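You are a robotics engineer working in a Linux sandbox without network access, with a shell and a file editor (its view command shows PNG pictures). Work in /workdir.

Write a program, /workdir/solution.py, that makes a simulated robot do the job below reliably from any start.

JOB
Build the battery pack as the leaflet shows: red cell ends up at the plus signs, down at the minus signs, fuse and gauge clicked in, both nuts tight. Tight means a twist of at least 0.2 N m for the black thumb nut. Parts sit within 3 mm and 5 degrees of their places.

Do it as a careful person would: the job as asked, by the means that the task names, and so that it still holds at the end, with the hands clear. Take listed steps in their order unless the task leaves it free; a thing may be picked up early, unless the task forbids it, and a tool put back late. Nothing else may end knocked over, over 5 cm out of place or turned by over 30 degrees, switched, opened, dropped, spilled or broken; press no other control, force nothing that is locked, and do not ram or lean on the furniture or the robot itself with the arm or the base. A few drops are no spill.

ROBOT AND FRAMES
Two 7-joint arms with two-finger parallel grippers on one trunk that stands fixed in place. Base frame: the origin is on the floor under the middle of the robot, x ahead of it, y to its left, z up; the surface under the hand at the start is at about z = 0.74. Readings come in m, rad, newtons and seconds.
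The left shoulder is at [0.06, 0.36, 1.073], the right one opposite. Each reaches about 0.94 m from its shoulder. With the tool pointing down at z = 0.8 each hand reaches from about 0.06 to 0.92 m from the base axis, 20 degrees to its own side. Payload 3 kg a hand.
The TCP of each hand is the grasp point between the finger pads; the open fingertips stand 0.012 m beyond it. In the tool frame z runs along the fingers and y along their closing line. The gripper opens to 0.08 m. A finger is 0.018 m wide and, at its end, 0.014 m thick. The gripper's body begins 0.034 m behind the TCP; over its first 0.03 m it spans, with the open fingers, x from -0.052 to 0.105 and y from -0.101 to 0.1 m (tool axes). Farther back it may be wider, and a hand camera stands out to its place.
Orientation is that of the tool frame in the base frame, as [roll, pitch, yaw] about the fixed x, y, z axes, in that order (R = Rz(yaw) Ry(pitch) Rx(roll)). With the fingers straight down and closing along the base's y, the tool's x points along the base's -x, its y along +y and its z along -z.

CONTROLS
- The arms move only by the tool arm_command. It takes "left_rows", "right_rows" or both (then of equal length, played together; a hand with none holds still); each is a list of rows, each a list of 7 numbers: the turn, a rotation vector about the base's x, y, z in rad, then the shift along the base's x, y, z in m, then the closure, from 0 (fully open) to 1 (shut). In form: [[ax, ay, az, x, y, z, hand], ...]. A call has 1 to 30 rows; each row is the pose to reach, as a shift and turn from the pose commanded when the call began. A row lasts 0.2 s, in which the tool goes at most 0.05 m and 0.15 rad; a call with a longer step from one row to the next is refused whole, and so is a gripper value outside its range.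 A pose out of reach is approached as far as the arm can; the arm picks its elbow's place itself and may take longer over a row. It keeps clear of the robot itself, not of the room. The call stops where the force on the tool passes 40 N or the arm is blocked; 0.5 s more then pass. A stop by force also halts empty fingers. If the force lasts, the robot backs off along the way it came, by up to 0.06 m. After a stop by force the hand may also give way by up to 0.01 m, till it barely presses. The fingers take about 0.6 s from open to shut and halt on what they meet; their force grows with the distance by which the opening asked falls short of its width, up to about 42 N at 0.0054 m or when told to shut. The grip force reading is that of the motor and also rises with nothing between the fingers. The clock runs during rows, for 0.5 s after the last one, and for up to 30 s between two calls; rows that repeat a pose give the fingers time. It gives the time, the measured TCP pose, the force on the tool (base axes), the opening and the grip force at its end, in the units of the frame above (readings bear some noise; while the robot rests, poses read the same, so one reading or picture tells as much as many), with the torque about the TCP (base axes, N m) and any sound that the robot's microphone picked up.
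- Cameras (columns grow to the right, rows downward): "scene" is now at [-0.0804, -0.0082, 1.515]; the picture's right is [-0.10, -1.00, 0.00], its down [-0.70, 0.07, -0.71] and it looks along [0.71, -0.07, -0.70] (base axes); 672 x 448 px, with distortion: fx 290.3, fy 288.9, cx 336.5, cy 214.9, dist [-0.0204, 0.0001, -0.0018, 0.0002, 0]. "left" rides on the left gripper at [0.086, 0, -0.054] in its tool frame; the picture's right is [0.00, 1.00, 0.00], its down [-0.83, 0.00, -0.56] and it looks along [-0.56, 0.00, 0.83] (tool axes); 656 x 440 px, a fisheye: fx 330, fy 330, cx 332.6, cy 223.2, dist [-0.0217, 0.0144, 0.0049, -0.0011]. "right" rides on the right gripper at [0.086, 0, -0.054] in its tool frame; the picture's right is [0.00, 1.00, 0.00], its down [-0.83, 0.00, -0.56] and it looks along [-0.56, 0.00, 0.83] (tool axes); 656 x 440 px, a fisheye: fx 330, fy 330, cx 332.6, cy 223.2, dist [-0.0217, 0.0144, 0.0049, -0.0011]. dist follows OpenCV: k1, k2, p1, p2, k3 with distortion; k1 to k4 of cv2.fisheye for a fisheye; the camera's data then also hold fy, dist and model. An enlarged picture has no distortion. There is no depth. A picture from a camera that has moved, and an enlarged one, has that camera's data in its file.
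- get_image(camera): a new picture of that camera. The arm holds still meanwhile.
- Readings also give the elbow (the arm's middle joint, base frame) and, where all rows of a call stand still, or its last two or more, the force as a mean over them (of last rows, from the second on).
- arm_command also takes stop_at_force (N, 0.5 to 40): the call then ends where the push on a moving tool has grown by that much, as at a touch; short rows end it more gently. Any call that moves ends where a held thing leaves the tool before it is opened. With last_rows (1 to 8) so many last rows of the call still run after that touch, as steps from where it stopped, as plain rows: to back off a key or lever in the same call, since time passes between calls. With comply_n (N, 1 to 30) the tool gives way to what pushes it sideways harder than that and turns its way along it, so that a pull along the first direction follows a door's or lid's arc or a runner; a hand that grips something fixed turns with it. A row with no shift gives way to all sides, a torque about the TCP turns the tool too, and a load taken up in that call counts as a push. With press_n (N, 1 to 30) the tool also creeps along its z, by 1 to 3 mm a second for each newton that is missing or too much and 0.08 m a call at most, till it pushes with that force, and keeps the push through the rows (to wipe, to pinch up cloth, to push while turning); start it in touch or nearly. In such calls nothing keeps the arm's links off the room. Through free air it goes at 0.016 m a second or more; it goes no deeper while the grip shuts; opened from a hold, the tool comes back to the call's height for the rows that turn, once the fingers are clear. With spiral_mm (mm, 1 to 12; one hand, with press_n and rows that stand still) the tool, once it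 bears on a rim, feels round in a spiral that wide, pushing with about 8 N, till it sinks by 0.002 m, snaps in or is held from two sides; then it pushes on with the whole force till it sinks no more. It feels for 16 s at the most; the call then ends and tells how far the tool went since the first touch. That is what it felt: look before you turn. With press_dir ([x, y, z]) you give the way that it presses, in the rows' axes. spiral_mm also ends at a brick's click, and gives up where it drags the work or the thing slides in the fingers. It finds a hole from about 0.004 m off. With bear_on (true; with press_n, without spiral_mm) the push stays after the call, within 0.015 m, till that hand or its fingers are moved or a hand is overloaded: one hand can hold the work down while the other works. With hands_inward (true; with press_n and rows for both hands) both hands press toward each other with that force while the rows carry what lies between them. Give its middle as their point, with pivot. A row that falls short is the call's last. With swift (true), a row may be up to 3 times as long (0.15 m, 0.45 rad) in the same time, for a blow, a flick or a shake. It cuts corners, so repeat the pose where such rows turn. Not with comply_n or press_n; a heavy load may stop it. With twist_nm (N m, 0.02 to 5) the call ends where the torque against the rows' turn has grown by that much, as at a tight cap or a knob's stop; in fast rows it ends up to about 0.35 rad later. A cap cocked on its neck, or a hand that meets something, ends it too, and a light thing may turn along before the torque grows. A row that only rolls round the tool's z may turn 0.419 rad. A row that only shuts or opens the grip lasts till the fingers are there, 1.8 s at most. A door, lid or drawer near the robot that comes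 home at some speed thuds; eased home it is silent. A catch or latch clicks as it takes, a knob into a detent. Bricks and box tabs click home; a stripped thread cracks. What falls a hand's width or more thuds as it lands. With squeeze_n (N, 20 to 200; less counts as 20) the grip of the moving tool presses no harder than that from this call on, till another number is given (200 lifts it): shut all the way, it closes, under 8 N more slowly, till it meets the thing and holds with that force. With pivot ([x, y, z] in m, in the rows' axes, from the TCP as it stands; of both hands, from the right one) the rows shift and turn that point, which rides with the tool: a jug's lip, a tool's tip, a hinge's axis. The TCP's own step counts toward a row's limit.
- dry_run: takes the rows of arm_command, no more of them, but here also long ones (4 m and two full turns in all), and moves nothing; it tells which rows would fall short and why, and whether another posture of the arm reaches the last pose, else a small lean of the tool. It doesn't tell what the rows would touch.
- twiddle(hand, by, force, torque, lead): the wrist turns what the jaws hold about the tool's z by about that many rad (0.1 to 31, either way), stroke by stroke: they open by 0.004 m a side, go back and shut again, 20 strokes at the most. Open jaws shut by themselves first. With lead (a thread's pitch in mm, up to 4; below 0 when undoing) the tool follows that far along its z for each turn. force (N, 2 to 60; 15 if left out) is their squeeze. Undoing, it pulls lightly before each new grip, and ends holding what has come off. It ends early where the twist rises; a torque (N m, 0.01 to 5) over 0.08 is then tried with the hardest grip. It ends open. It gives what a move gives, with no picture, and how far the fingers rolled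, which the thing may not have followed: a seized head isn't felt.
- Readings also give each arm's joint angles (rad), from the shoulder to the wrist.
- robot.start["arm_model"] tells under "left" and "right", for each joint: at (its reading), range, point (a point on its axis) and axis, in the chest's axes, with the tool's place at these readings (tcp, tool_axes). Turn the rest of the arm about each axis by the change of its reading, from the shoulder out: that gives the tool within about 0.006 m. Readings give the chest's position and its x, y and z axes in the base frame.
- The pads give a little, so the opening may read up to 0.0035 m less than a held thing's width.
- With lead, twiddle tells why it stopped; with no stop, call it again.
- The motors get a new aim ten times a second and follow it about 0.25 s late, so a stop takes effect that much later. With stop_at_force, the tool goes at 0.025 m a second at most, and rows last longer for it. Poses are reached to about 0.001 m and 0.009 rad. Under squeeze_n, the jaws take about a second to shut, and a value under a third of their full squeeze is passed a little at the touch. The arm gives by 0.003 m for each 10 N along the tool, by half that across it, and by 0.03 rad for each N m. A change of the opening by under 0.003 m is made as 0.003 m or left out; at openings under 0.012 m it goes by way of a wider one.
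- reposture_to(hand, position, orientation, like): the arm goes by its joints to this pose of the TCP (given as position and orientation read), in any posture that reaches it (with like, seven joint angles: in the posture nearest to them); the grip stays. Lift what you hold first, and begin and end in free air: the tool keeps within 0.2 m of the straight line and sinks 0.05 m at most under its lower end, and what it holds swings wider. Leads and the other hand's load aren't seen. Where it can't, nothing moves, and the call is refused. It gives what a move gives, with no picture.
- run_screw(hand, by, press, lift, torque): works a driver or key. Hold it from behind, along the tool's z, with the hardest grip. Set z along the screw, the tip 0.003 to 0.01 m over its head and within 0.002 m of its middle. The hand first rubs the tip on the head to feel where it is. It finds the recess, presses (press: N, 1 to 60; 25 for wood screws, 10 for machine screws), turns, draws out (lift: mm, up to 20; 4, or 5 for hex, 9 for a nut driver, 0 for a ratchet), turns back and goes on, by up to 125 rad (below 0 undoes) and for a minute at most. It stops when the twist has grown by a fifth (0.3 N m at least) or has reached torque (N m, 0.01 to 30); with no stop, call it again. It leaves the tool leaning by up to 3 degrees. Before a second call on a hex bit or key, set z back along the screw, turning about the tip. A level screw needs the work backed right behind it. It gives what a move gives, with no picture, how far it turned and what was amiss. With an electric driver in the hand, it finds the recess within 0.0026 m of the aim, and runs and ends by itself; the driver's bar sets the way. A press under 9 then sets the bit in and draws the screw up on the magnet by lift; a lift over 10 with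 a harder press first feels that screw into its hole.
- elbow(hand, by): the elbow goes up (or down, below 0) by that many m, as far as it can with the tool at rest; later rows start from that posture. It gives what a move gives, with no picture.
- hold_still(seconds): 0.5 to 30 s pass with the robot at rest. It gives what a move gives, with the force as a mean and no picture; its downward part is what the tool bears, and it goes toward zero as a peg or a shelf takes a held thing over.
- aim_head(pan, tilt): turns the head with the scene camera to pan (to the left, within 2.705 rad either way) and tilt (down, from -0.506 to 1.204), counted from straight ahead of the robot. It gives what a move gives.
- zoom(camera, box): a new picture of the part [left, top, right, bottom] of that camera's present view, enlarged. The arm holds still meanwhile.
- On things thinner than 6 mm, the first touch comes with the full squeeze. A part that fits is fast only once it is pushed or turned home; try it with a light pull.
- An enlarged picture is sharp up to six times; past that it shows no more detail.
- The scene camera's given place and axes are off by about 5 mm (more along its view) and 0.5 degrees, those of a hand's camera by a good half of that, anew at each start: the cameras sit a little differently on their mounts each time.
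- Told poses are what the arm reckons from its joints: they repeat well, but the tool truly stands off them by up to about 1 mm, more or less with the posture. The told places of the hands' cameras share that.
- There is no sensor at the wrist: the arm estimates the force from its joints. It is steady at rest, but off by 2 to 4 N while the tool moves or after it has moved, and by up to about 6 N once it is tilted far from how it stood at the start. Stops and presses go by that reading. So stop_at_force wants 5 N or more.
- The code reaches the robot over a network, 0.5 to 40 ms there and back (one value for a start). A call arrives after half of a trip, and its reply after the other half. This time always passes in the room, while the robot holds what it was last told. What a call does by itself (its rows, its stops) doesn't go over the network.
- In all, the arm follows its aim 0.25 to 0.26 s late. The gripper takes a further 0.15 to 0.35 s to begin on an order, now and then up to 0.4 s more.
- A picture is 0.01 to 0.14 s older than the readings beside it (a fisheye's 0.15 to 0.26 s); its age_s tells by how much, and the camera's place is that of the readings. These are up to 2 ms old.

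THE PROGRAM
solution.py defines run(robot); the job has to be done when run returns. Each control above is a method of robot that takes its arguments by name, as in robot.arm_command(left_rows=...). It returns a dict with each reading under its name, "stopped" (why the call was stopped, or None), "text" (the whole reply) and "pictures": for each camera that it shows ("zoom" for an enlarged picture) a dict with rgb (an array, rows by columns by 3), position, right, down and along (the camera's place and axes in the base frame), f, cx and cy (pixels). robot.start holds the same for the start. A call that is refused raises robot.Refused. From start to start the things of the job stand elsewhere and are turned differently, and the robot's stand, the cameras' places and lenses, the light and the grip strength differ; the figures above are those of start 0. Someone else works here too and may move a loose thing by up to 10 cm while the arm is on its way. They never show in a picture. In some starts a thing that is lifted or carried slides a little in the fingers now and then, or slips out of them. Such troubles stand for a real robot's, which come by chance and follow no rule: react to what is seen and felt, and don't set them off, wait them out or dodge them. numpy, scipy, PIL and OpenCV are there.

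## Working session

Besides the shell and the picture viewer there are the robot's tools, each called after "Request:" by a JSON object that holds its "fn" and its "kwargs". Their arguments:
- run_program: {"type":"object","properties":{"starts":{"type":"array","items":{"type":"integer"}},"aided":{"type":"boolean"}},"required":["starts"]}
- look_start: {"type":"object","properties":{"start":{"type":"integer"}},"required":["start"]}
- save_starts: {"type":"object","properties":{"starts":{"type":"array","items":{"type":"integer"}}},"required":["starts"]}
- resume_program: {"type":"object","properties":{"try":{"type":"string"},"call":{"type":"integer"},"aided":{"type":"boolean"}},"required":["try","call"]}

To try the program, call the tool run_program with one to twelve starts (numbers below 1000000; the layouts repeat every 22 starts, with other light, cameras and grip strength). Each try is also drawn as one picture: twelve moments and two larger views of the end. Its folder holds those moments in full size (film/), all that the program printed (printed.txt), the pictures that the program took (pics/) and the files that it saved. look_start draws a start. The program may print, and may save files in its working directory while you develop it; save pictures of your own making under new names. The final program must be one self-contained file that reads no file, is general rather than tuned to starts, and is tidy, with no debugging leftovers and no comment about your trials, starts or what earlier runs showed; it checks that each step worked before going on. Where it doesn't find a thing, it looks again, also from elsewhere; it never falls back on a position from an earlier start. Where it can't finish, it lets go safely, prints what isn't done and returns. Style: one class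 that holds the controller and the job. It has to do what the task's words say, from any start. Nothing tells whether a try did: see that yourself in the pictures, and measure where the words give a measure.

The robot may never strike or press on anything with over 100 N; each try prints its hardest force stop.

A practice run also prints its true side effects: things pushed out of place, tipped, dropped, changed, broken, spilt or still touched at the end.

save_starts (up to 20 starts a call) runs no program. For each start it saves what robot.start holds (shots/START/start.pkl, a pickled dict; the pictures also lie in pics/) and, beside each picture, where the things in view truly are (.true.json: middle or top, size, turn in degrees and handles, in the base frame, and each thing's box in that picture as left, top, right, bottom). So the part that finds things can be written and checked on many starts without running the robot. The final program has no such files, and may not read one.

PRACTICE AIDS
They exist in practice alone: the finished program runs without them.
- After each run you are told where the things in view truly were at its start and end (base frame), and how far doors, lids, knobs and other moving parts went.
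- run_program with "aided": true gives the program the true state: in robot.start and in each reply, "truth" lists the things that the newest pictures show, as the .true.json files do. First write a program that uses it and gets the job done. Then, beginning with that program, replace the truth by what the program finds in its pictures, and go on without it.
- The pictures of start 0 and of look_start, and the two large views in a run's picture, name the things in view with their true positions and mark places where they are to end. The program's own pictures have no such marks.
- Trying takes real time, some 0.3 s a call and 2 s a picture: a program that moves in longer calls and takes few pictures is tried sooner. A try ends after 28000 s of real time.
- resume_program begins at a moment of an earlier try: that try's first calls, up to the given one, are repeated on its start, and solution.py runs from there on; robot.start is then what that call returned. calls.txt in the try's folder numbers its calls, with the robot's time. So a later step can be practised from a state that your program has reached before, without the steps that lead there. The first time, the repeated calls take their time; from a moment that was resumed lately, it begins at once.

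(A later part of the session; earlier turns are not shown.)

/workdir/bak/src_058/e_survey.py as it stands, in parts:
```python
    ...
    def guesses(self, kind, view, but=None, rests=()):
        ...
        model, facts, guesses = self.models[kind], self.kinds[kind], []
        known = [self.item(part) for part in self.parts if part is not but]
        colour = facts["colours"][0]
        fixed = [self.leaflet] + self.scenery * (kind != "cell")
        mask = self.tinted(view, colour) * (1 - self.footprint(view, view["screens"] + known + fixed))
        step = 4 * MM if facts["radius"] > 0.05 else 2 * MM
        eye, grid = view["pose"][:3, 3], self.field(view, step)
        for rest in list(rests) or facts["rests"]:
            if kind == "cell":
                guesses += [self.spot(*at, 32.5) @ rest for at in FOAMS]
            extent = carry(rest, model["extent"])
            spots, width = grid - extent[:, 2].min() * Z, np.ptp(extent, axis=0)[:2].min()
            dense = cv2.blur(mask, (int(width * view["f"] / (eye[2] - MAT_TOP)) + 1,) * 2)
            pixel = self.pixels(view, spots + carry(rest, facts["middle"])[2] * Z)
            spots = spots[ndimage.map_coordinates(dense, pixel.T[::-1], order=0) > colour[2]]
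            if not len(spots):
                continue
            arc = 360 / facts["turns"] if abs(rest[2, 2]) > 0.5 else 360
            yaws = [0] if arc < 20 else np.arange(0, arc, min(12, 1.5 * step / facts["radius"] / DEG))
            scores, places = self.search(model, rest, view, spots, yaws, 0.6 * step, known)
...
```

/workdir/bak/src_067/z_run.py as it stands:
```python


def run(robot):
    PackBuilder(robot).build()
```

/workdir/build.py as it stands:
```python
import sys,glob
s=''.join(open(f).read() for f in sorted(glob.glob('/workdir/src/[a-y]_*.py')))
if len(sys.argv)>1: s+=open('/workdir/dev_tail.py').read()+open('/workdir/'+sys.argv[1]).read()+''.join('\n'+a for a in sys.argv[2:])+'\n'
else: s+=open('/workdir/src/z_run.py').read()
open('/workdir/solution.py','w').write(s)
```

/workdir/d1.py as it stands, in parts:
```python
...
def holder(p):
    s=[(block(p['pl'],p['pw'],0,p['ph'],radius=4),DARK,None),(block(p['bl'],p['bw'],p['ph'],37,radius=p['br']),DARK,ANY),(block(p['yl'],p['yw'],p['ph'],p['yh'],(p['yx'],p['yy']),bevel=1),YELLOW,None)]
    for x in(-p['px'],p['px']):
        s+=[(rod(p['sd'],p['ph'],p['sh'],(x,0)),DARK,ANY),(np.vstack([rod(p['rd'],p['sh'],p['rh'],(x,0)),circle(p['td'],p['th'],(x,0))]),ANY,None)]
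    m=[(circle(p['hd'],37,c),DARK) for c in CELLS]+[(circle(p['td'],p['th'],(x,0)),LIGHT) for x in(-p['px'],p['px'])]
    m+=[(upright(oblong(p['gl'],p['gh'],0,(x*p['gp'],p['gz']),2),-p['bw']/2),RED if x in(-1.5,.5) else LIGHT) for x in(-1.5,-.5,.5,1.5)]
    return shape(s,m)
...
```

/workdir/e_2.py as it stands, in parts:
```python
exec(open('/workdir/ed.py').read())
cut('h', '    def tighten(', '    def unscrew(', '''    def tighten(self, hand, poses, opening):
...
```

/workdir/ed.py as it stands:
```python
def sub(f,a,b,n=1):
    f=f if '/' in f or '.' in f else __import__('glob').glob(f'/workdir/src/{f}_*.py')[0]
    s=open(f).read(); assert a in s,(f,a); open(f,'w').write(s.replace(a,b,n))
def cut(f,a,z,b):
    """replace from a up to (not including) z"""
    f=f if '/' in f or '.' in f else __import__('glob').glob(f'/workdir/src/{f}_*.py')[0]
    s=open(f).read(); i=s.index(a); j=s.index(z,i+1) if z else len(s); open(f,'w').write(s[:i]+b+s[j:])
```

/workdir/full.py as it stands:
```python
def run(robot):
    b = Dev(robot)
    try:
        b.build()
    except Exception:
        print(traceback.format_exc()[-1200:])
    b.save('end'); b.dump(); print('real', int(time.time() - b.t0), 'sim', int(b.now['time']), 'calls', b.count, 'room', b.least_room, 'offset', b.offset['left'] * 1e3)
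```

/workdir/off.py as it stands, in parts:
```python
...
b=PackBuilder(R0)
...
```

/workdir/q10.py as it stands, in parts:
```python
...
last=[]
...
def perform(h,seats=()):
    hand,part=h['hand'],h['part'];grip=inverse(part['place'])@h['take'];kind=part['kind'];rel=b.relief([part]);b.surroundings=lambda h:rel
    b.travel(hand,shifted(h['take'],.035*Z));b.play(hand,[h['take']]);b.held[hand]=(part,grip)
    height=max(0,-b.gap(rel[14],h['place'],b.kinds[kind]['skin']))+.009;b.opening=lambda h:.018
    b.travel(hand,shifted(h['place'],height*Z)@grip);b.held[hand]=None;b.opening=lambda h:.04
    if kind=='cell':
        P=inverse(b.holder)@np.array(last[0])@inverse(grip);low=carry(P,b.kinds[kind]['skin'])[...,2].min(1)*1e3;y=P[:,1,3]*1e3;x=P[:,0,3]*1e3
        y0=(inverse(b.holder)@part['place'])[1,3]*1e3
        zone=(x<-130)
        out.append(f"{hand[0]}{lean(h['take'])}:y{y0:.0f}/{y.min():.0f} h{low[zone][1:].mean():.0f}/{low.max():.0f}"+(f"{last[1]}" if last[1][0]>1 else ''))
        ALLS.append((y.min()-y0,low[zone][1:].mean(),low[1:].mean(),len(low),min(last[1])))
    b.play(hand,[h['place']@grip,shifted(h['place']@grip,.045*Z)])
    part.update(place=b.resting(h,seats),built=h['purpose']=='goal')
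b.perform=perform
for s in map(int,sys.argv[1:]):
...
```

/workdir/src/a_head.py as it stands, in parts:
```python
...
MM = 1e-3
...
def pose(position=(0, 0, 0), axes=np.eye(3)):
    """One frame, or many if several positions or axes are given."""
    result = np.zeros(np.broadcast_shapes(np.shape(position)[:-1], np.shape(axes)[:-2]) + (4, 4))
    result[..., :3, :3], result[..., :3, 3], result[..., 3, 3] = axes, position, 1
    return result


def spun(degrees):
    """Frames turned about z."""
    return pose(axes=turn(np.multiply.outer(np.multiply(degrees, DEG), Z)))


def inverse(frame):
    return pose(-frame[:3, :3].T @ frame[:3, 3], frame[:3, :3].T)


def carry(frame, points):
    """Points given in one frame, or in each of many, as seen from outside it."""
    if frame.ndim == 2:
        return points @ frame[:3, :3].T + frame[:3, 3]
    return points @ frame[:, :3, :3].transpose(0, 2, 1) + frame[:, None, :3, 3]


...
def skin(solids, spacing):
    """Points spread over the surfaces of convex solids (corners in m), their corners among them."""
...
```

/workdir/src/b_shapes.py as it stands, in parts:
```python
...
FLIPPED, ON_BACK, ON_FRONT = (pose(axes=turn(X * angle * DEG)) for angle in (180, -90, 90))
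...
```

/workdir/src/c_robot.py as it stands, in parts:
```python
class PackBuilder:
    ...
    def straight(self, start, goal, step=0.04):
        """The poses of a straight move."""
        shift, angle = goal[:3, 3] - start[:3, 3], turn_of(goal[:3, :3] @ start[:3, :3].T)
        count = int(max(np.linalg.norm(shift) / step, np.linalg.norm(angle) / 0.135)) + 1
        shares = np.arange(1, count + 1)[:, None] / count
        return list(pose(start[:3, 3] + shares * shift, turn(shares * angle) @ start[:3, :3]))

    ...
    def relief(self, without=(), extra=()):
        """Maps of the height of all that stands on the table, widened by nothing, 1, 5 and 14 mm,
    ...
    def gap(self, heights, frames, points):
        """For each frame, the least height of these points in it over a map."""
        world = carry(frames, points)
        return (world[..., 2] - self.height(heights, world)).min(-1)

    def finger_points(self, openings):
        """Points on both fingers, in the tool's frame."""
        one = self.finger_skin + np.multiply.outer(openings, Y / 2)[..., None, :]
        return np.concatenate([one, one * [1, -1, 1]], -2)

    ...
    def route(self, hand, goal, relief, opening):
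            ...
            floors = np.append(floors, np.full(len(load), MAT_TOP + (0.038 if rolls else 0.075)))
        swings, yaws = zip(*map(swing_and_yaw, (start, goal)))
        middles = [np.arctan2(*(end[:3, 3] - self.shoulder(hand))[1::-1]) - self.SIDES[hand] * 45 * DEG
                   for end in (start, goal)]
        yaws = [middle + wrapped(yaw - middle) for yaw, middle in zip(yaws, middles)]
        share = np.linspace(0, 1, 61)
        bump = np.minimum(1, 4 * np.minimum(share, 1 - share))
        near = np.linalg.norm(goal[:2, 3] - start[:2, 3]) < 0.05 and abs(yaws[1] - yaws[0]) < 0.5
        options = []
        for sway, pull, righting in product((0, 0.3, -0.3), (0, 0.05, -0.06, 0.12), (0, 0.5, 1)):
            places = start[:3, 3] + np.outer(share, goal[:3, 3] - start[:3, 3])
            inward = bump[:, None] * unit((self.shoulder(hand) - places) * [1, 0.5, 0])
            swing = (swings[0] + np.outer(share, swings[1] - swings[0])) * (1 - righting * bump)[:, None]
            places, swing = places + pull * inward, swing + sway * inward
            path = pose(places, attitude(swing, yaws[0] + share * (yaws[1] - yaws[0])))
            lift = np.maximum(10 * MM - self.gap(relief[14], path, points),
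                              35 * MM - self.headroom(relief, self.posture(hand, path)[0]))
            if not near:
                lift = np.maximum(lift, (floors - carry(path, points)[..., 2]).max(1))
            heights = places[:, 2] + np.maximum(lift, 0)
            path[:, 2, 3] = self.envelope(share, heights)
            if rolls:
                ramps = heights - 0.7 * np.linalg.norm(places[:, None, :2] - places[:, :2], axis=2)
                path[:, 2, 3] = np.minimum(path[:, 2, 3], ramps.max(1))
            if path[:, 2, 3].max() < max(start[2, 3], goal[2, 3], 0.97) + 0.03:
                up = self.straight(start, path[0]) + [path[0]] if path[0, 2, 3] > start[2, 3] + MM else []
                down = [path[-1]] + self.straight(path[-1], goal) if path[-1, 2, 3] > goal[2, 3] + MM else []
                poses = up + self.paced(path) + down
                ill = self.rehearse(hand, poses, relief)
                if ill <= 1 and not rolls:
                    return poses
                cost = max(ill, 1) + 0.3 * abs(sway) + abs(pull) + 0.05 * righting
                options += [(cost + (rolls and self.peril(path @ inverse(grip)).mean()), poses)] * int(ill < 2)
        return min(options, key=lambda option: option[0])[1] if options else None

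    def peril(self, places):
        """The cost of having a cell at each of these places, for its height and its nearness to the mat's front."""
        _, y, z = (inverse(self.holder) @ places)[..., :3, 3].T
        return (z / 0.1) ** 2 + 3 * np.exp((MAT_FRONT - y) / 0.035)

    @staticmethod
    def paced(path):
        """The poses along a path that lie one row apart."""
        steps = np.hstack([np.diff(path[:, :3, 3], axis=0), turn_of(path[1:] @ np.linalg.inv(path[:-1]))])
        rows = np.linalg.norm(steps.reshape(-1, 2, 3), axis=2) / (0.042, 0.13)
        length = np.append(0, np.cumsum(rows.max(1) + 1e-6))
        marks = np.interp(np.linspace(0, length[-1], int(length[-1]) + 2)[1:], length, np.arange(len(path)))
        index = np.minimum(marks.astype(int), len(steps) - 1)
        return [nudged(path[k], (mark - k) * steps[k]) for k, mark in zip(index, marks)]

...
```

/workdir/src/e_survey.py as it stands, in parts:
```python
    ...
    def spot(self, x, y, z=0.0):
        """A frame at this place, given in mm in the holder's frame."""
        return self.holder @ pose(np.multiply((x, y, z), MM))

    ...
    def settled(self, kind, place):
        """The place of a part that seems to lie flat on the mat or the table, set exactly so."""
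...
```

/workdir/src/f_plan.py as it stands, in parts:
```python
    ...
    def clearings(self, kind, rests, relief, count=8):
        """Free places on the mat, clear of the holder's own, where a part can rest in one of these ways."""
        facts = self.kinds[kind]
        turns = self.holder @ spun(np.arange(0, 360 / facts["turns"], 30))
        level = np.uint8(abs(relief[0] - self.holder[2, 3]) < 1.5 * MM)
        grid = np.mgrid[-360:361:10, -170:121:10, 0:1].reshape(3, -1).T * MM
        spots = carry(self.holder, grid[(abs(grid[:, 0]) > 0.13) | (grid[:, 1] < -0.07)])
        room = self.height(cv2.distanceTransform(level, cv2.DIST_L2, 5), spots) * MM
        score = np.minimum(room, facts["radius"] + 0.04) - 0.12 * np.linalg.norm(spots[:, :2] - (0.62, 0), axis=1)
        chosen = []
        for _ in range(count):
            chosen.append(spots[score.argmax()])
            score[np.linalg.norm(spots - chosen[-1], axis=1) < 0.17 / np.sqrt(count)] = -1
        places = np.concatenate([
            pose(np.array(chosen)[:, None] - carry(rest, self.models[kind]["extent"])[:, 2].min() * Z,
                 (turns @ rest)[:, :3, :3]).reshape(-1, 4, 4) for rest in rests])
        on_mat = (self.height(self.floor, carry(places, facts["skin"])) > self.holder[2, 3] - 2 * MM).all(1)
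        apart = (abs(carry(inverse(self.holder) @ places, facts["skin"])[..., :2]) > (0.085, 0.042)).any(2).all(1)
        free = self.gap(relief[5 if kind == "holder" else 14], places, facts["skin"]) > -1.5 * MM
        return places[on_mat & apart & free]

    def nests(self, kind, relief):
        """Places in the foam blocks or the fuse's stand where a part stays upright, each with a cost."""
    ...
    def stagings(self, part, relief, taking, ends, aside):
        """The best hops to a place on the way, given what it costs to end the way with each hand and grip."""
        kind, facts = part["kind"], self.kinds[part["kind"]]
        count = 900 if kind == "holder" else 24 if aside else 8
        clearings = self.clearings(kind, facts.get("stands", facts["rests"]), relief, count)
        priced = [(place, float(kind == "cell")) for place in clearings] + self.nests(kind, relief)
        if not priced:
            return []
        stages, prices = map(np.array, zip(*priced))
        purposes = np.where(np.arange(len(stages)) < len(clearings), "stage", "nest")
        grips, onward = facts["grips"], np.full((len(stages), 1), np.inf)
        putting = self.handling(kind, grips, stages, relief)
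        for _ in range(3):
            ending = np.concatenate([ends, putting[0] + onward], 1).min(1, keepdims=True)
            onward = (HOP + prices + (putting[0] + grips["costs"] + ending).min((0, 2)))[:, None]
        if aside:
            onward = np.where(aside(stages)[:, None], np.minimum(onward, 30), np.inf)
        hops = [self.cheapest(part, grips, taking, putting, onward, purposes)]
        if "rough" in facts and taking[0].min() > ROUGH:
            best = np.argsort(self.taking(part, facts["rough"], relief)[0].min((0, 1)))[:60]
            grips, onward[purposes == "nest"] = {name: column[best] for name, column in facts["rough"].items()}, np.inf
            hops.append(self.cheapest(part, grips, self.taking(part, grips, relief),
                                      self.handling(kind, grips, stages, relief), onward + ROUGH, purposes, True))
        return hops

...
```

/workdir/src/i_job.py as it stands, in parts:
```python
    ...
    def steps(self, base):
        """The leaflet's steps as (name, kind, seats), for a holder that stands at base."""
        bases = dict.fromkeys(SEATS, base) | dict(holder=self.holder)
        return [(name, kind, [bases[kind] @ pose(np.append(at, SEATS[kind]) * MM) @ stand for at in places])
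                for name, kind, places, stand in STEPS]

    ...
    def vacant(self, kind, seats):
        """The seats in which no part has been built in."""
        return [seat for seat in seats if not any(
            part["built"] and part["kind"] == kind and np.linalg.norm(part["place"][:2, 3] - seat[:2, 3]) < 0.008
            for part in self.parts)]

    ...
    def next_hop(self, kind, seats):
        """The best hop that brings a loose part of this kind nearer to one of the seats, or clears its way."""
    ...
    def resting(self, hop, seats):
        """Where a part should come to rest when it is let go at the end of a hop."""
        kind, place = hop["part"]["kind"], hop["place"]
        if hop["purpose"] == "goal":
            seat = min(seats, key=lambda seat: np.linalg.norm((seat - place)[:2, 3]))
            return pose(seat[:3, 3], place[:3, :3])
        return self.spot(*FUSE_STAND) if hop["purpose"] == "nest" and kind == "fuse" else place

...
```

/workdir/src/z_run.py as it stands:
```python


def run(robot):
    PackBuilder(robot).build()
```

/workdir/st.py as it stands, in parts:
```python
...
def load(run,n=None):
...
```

```bash
cd /workdir; python - <<'E'
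exec(open('/workdir/ed.py').read())
sub('c','''                up = self.straight(start, path[0]) + [path[0]] if path[0, 2, 3] > start[2, 3] + MM else []
                down = [path[-1]] + self.straight(path[-1], goal) if path[-1, 2, 3] > goal[2, 3] + MM else []
                poses = up + self.paced(path) + down
''','''                up = self.straight(start, path[0], step) + [path[0]] if path[0, 2, 3] > start[2, 3] + MM else []
                down = [path[-1]] + self.straight(path[-1], goal) if path[-1, 2, 3] > goal[2, 3] + MM else []
                poses = up + self.paced(path, step) + down
''')
sub('c','''        options = []
        for sway''','''        options, step = [], 0.022 if rolls else 0.042
        for sway''')
sub('c','def paced(path):','def paced(path, step):')
sub('c','/ (0.042, 0.13)','/ (step, 0.13)')
E
cat > q11.py <<'E'
src=open('q10.py').read()
src=src.replace("    if kind=='cell':\n","""    if kind=='cell':
        R=np.array([h['take']]+last[0]+last[0][-1:]*3);t=np.arange(0,len(R)-1,.05);i=t.astype(int);pos=R[i,:3,3]+(t-i)[:,None]*(R[i+1,:3,3]-R[i,:3,3]);res=[]
        for tau in (0.011,0.2):
            p=pos.copy()
            for k in range(1,len(p)): p[k]=p[k-1]+(pos[k]-p[k-1])*.01/tau
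            T=pose(p,R[i,:3,:3]);pts=np.vstack([b.finger_points(.018),b.palm_skin,carry(inverse(grip),DENSE)]);far=np.linalg.norm((p-p[0])[:,:2],axis=1)>.0015
            res+=[b.gap(rel[k],T[far],pts).min()*1e3 for k in (0,5)]
        GAPS.append(res)
""").replace("ALLS=[]","ALLS=[];GAPS=[];DENSE=skin(b.models['cell']['corners'],3*MM)")
exec(src)
print(np.sort(np.array(GAPS),axis=0)[:6].round(0).T)
E
export OMP_NUM_THREADS=1; (python -W ignore q11.py 0 1 2 3 4 5 6 7 8 9 10 > /tmp/a.txt 2>&1 &) ; python -W ignore q11.py 11 12 13 14 15 16 17 18 19 20 21 > /tmp/b.txt 2>&1; sleep 15; tail -n 5 /tmp/a.txt /tmp/b.txt
```

```text
==> /tmp/a.txt <==
n 91 toward edge 27 mean h zone 42.471074259371704 mean h 55.14889546882623 rows 19.087912087912088 ill>1 0
[[ 9.  9.  9.  9.  9.  9.]
 [ 7.  7.  8.  8.  8.  8.]
 [ 5.  5.  6.  6.  6.  6.]
 [-2.  0.  0.  0.  3.  4.]]

==> /tmp/b.txt <==
n 89 toward edge 23 mean h zone 42.91558558158538 mean h 55.65242482765682 rows 19.46067415730337 ill>1 1
[[9. 9. 9. 9. 9. 9.]
 [8. 8. 8. 8. 9. 9.]
 [6. 7. 7. 7. 8. 8.]
 [1. 3. 5. 6. 6. 6.]]
```

```bash
cd /workdir; cat > q12.py <<'E'
exec(open('st.py').read())
tot=[];ys=[]
for s in map(int,sys.argv[1:]):
  out=[]
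  for i in range(3):
    load(f'052_start{s}' if s>10 else f'046_start{s+66}',0);rng=np.random.default_rng(s*10+i);b.held=dict.fromkeys(b.SIDES)
    cells=[p for p in b.parts if p['kind']=='cell'];step=1+i%2;_,k,seats=b.steps(b.holder)[step]
    ups=[p for p in cells if p['place'][2,2]>0];downs=[p for p in cells if p['place'][2,2]<0]
    for p,q in zip(ups[:3] if step==1 else ups+downs[:3],b.steps(b.holder)[1][2]+b.steps(b.holder)[2][2]): p.update(place=q,built=True)
    q=(ups if step==1 else downs)[3];rel=b.relief([q])
    while True:
        pl=b.spot(rng.uniform(-350,-100),rng.uniform(-170,0),9.2)@spun(rng.uniform(0,360))@ON_BACK
        if b.gap(rel[0],pl,skin(b.models['cell']['corners'],2*MM))>-.5*MM: break
    q['place']=b.settled('cell',pl);o=[]
    for n in range(8):
        h=b.next_hop(k,b.vacant(k,seats))
        if not h: o.append('NONE');tot.append(99);break
        y=(inverse(b.holder)@h['place'])[1,3]*1e3
        o.append(f"{h['purpose'][0]}{'~'*int(h.get('rough',0))}{y:.0f}"+(f"({h['cost']:.0f})" if n==0 else ''))
        if h['purpose']=='stage': ys.append(y)
        h['part'].update(place=b.resting(h,seats),built=h['purpose']=='goal')
        if h['purpose']=='goal': tot.append(n+1);break
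    out.append(' '.join(o))
  print(s,b.holder[0,3].round(2),' | '.join(out),flush=True)
print('hops',np.bincount(np.minimum(tot,9)),'stages',len(ys),'at brink',(np.array(ys)<-135).sum())
E
export OMP_NUM_THREADS=1; (python -W ignore q12.py 0 1 2 3 4 5 6 7 8 9 10 > /tmp/a.txt 2>&1 &) ; python -W ignore q12.py 11 12 13 14 15 16 17 18 19 20 21 > /tmp/b.txt 2>&1; sleep 20; cat /tmp/a.txt /tmp/b.txt
```

```text
0 0.78 s~-120(13) n-125 g-12 | s-120(9) n-63 g-12 | n-125(3) s~-120 n-63 g-12
1 0.78 s-170(10) n-125 g-12 | s~-150(11) n-125 g-12 | s~-170(13) n-125 g-12
2 0.73 s-150(11) s-150 g-12 | s~-150(13) n-63 g-12 | s~-150(13) n-125 g-12
3 0.67 s~-150(13) n-63 g-12 | n-125(5) g-12 | s~-150(11) n-63 g-12
4 0.82 s~-110(12) n-125 g-12 | s~-160(12) n-125 g-12 | s~-150(14) n-125 g-12
5 0.78 s~-110(17) s-120 g-12 | s-120(11) n-125 g-12 | n-125(3) s~-120 n-125 g-12
6 0.77 n-125(3) s~-140 n-125 g-12 | s~-150(11) n-125 g-12 | n-125(3) s~-150 n-63 g-12
7 0.67 s~-140(11) n-63 g-12 | s-140(10) n-63 g-12 | s-140(11) n-63 g-12
8 0.67 n-125(3) s~-150 n-125 g-12 | s~-140(10) n-63 g-12 | n-125(5) g-12
9 0.72 s-120(11) n-125 g-12 | s-140(10) n-125 g-12 | s~-120(13) n-63 g-12
10 0.77 s~-150(12) n-125 g-12 | n-125(6) g-12 | n-63(3) s~-130 n-125 g-12
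hops [ 0  0  3 24  6] stages 32 at brink 21
11 0.78 s~-130(11) n-125 g-12 | s-130(10) n-125 g-12 | n-125(3) s~-130 n-125 g-12
12 0.68 s-140(10) n-63 g-12 | n-63(6) g-12 | n-125(3) s~-150 n-63 g-12
13 0.73 s~80(12) n-63 g-12 | n-125(5) g-12 | n-125(3) s~-150 n-63 g-12
14 0.72 n-125(4) g-12 | s-150(9) n-125 g-12 | s~-150(11) n-125 g-12
15 0.72 n-63(5) g-12 | s~-140(10) n-63 g-12 | s-160(10) n-125 g-12
16 0.67 n-63(6) g-12 | s80(11) n-63 g-12 | n-63(5) g-12
17 0.77 s~-130(11) n-125 g-12 | s~-130(11) n-63 g-12 | s50(3) s~-160 n-125 g-12
18 0.77 s~-110(12) n-125 g-12 | s~-0(11) n-63 g-12 | s-90(12) n-125 g-12
19 0.82 n-125(4) s~-130 n-125 g-12 | s~-150(12) n-125 g-12 | s~-150(14) s-130 n-125 g-12
20 0.73 s-150(9) n-125 g-12 | s-150(10) n-63 g-12 | n-125(3) s~-150 n-125 g-12
21 0.67 s-150(7) g-12 | s-150(9) n-125 g-12 | s~-150(12) n-125 g-12
hops [ 0  0  7 19  7] stages 29 at brink 16
```

```bash
cd /workdir; python - <<'E'
exec(open('/workdir/ed.py').read())
sub('f','''        chosen = []
''','''        if kind == "cell":
            score -= 0.02 * self.peril(pose(spots))
        chosen = []
''')
sub('f','''        priced = [(place, float(kind == "cell")) for place in clearings] + self.nests(kind, relief)
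''','''        priced = [(place, (kind == "cell") * (1 + self.peril(place))) for place in clearings] + self.nests(kind, relief)
''')
E
awk 'length>120' src/*.py
export OMP_NUM_THREADS=1; (python -W ignore q12.py 0 1 2 3 4 5 6 7 8 9 10 > /tmp/a.txt 2>&1 &) ; python -W ignore q12.py 11 12 13 14 15 16 17 18 19 20 21 > /tmp/b.txt 2>&1; sleep 20; cat /tmp/a.txt /tmp/b.txt
```

```text
0 0.78 s~-110(14) n-125 g-12 | s20(10) n-63 g-12 | n-125(3) s~-110 n-125 g-12
1 0.78 s30(10) n-125 g-12 | s~30(11) n-125 g-12 | s~-110(14) n-125 g-12
2 0.73 s-90(18) s20 n-125 g-12 | s~-10(13) n-63 g-12 | s~-90(13) n-125 g-12
3 0.67 s~-0(13) n-63 g-12 | n-125(5) g-12 | s~-110(11) n-63 g-12
4 0.82 s~-110(12) n-125 g-12 | s~0(12) s~-0 n-125 g-12 | s~-110(15) n-125 g-12
5 0.78 s~-0(14) n-125 g-12 | s-0(12) n-125 g-12 | n-125(3) s~-120 n-125 g-12
6 0.77 n-125(3) s~-120 n-125 g-12 | s~30(11) n-125 g-12 | n-125(3) s~-0 n-125 g-12
7 0.67 s~-110(12) n-63 g-12 | s-130(11) n-63 g-12 | s-130(15) s10 n-63 g-12
8 0.67 n-125(3) s~-100 n-125 g-12 | s~-100(11) n-63 g-12 | n-125(5) g-12
9 0.72 s-120(11) n-125 g-12 | s20(9) n-125 g-12 | s~-120(13) n-63 g-12
10 0.77 s~-100(13) n-125 g-12 | n-125(6) g-12 | n-63(3) s~-100 n-125 g-12
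hops [ 0  0  3 21  9] stages 33 at brink 0
11 0.78 s~-90(12) n-125 g-12 | s-90(10) n-125 g-12 | n-125(3) s~-110 n-125 g-12
12 0.68 s~10(12) s~-80 n-63 g-12 | n-63(6) g-12 | n-125(3) s~80 n-63 g-12
13 0.73 s~80(12) n-63 g-12 | n-125(5) g-12 | n-125(3) s~30 n-63 g-12
14 0.72 n-125(4) g-12 | s-90(10) n-125 g-12 | s~-110(12) n-125 g-12
15 0.72 n-63(5) g-12 | s~-0(11) n-63 g-12 | s-0(18) s-140 n-125 g-12
16 0.67 n-63(6) g-12 | s80(11) n-63 g-12 | n-63(5) g-12
17 0.77 s~-130(11) n-125 g-12 | s~30(11) n-63 g-12 | s50(3) s~-120 n-125 g-12
18 0.77 s~-110(12) n-125 g-12 | s~-0(11) n-63 g-12 | s-150(11) n-125 g-12
19 0.82 n-125(4) s~-110 n-125 g-12 | s~-140(12) n-125 g-12 | s~-140(14) s~-100 s-80 n-125 g-12
20 0.73 s-100(10) n-125 g-12 | s-100(10) n-63 g-12 | n-125(3) s~10 n-125 g-12
21 0.67 s-0(7) g-12 | s30(10) n-63 g-12 | s~30(12) n-125 g-12
hops [ 0  0  7 17  8  1] stages 32 at brink 4
```

```bash
cd /workdir; cp -r src bak/src_069; python build.py full.py; python -c "import ast;ast.parse(open('solution.py').read())"
```

```text
(no output)
```

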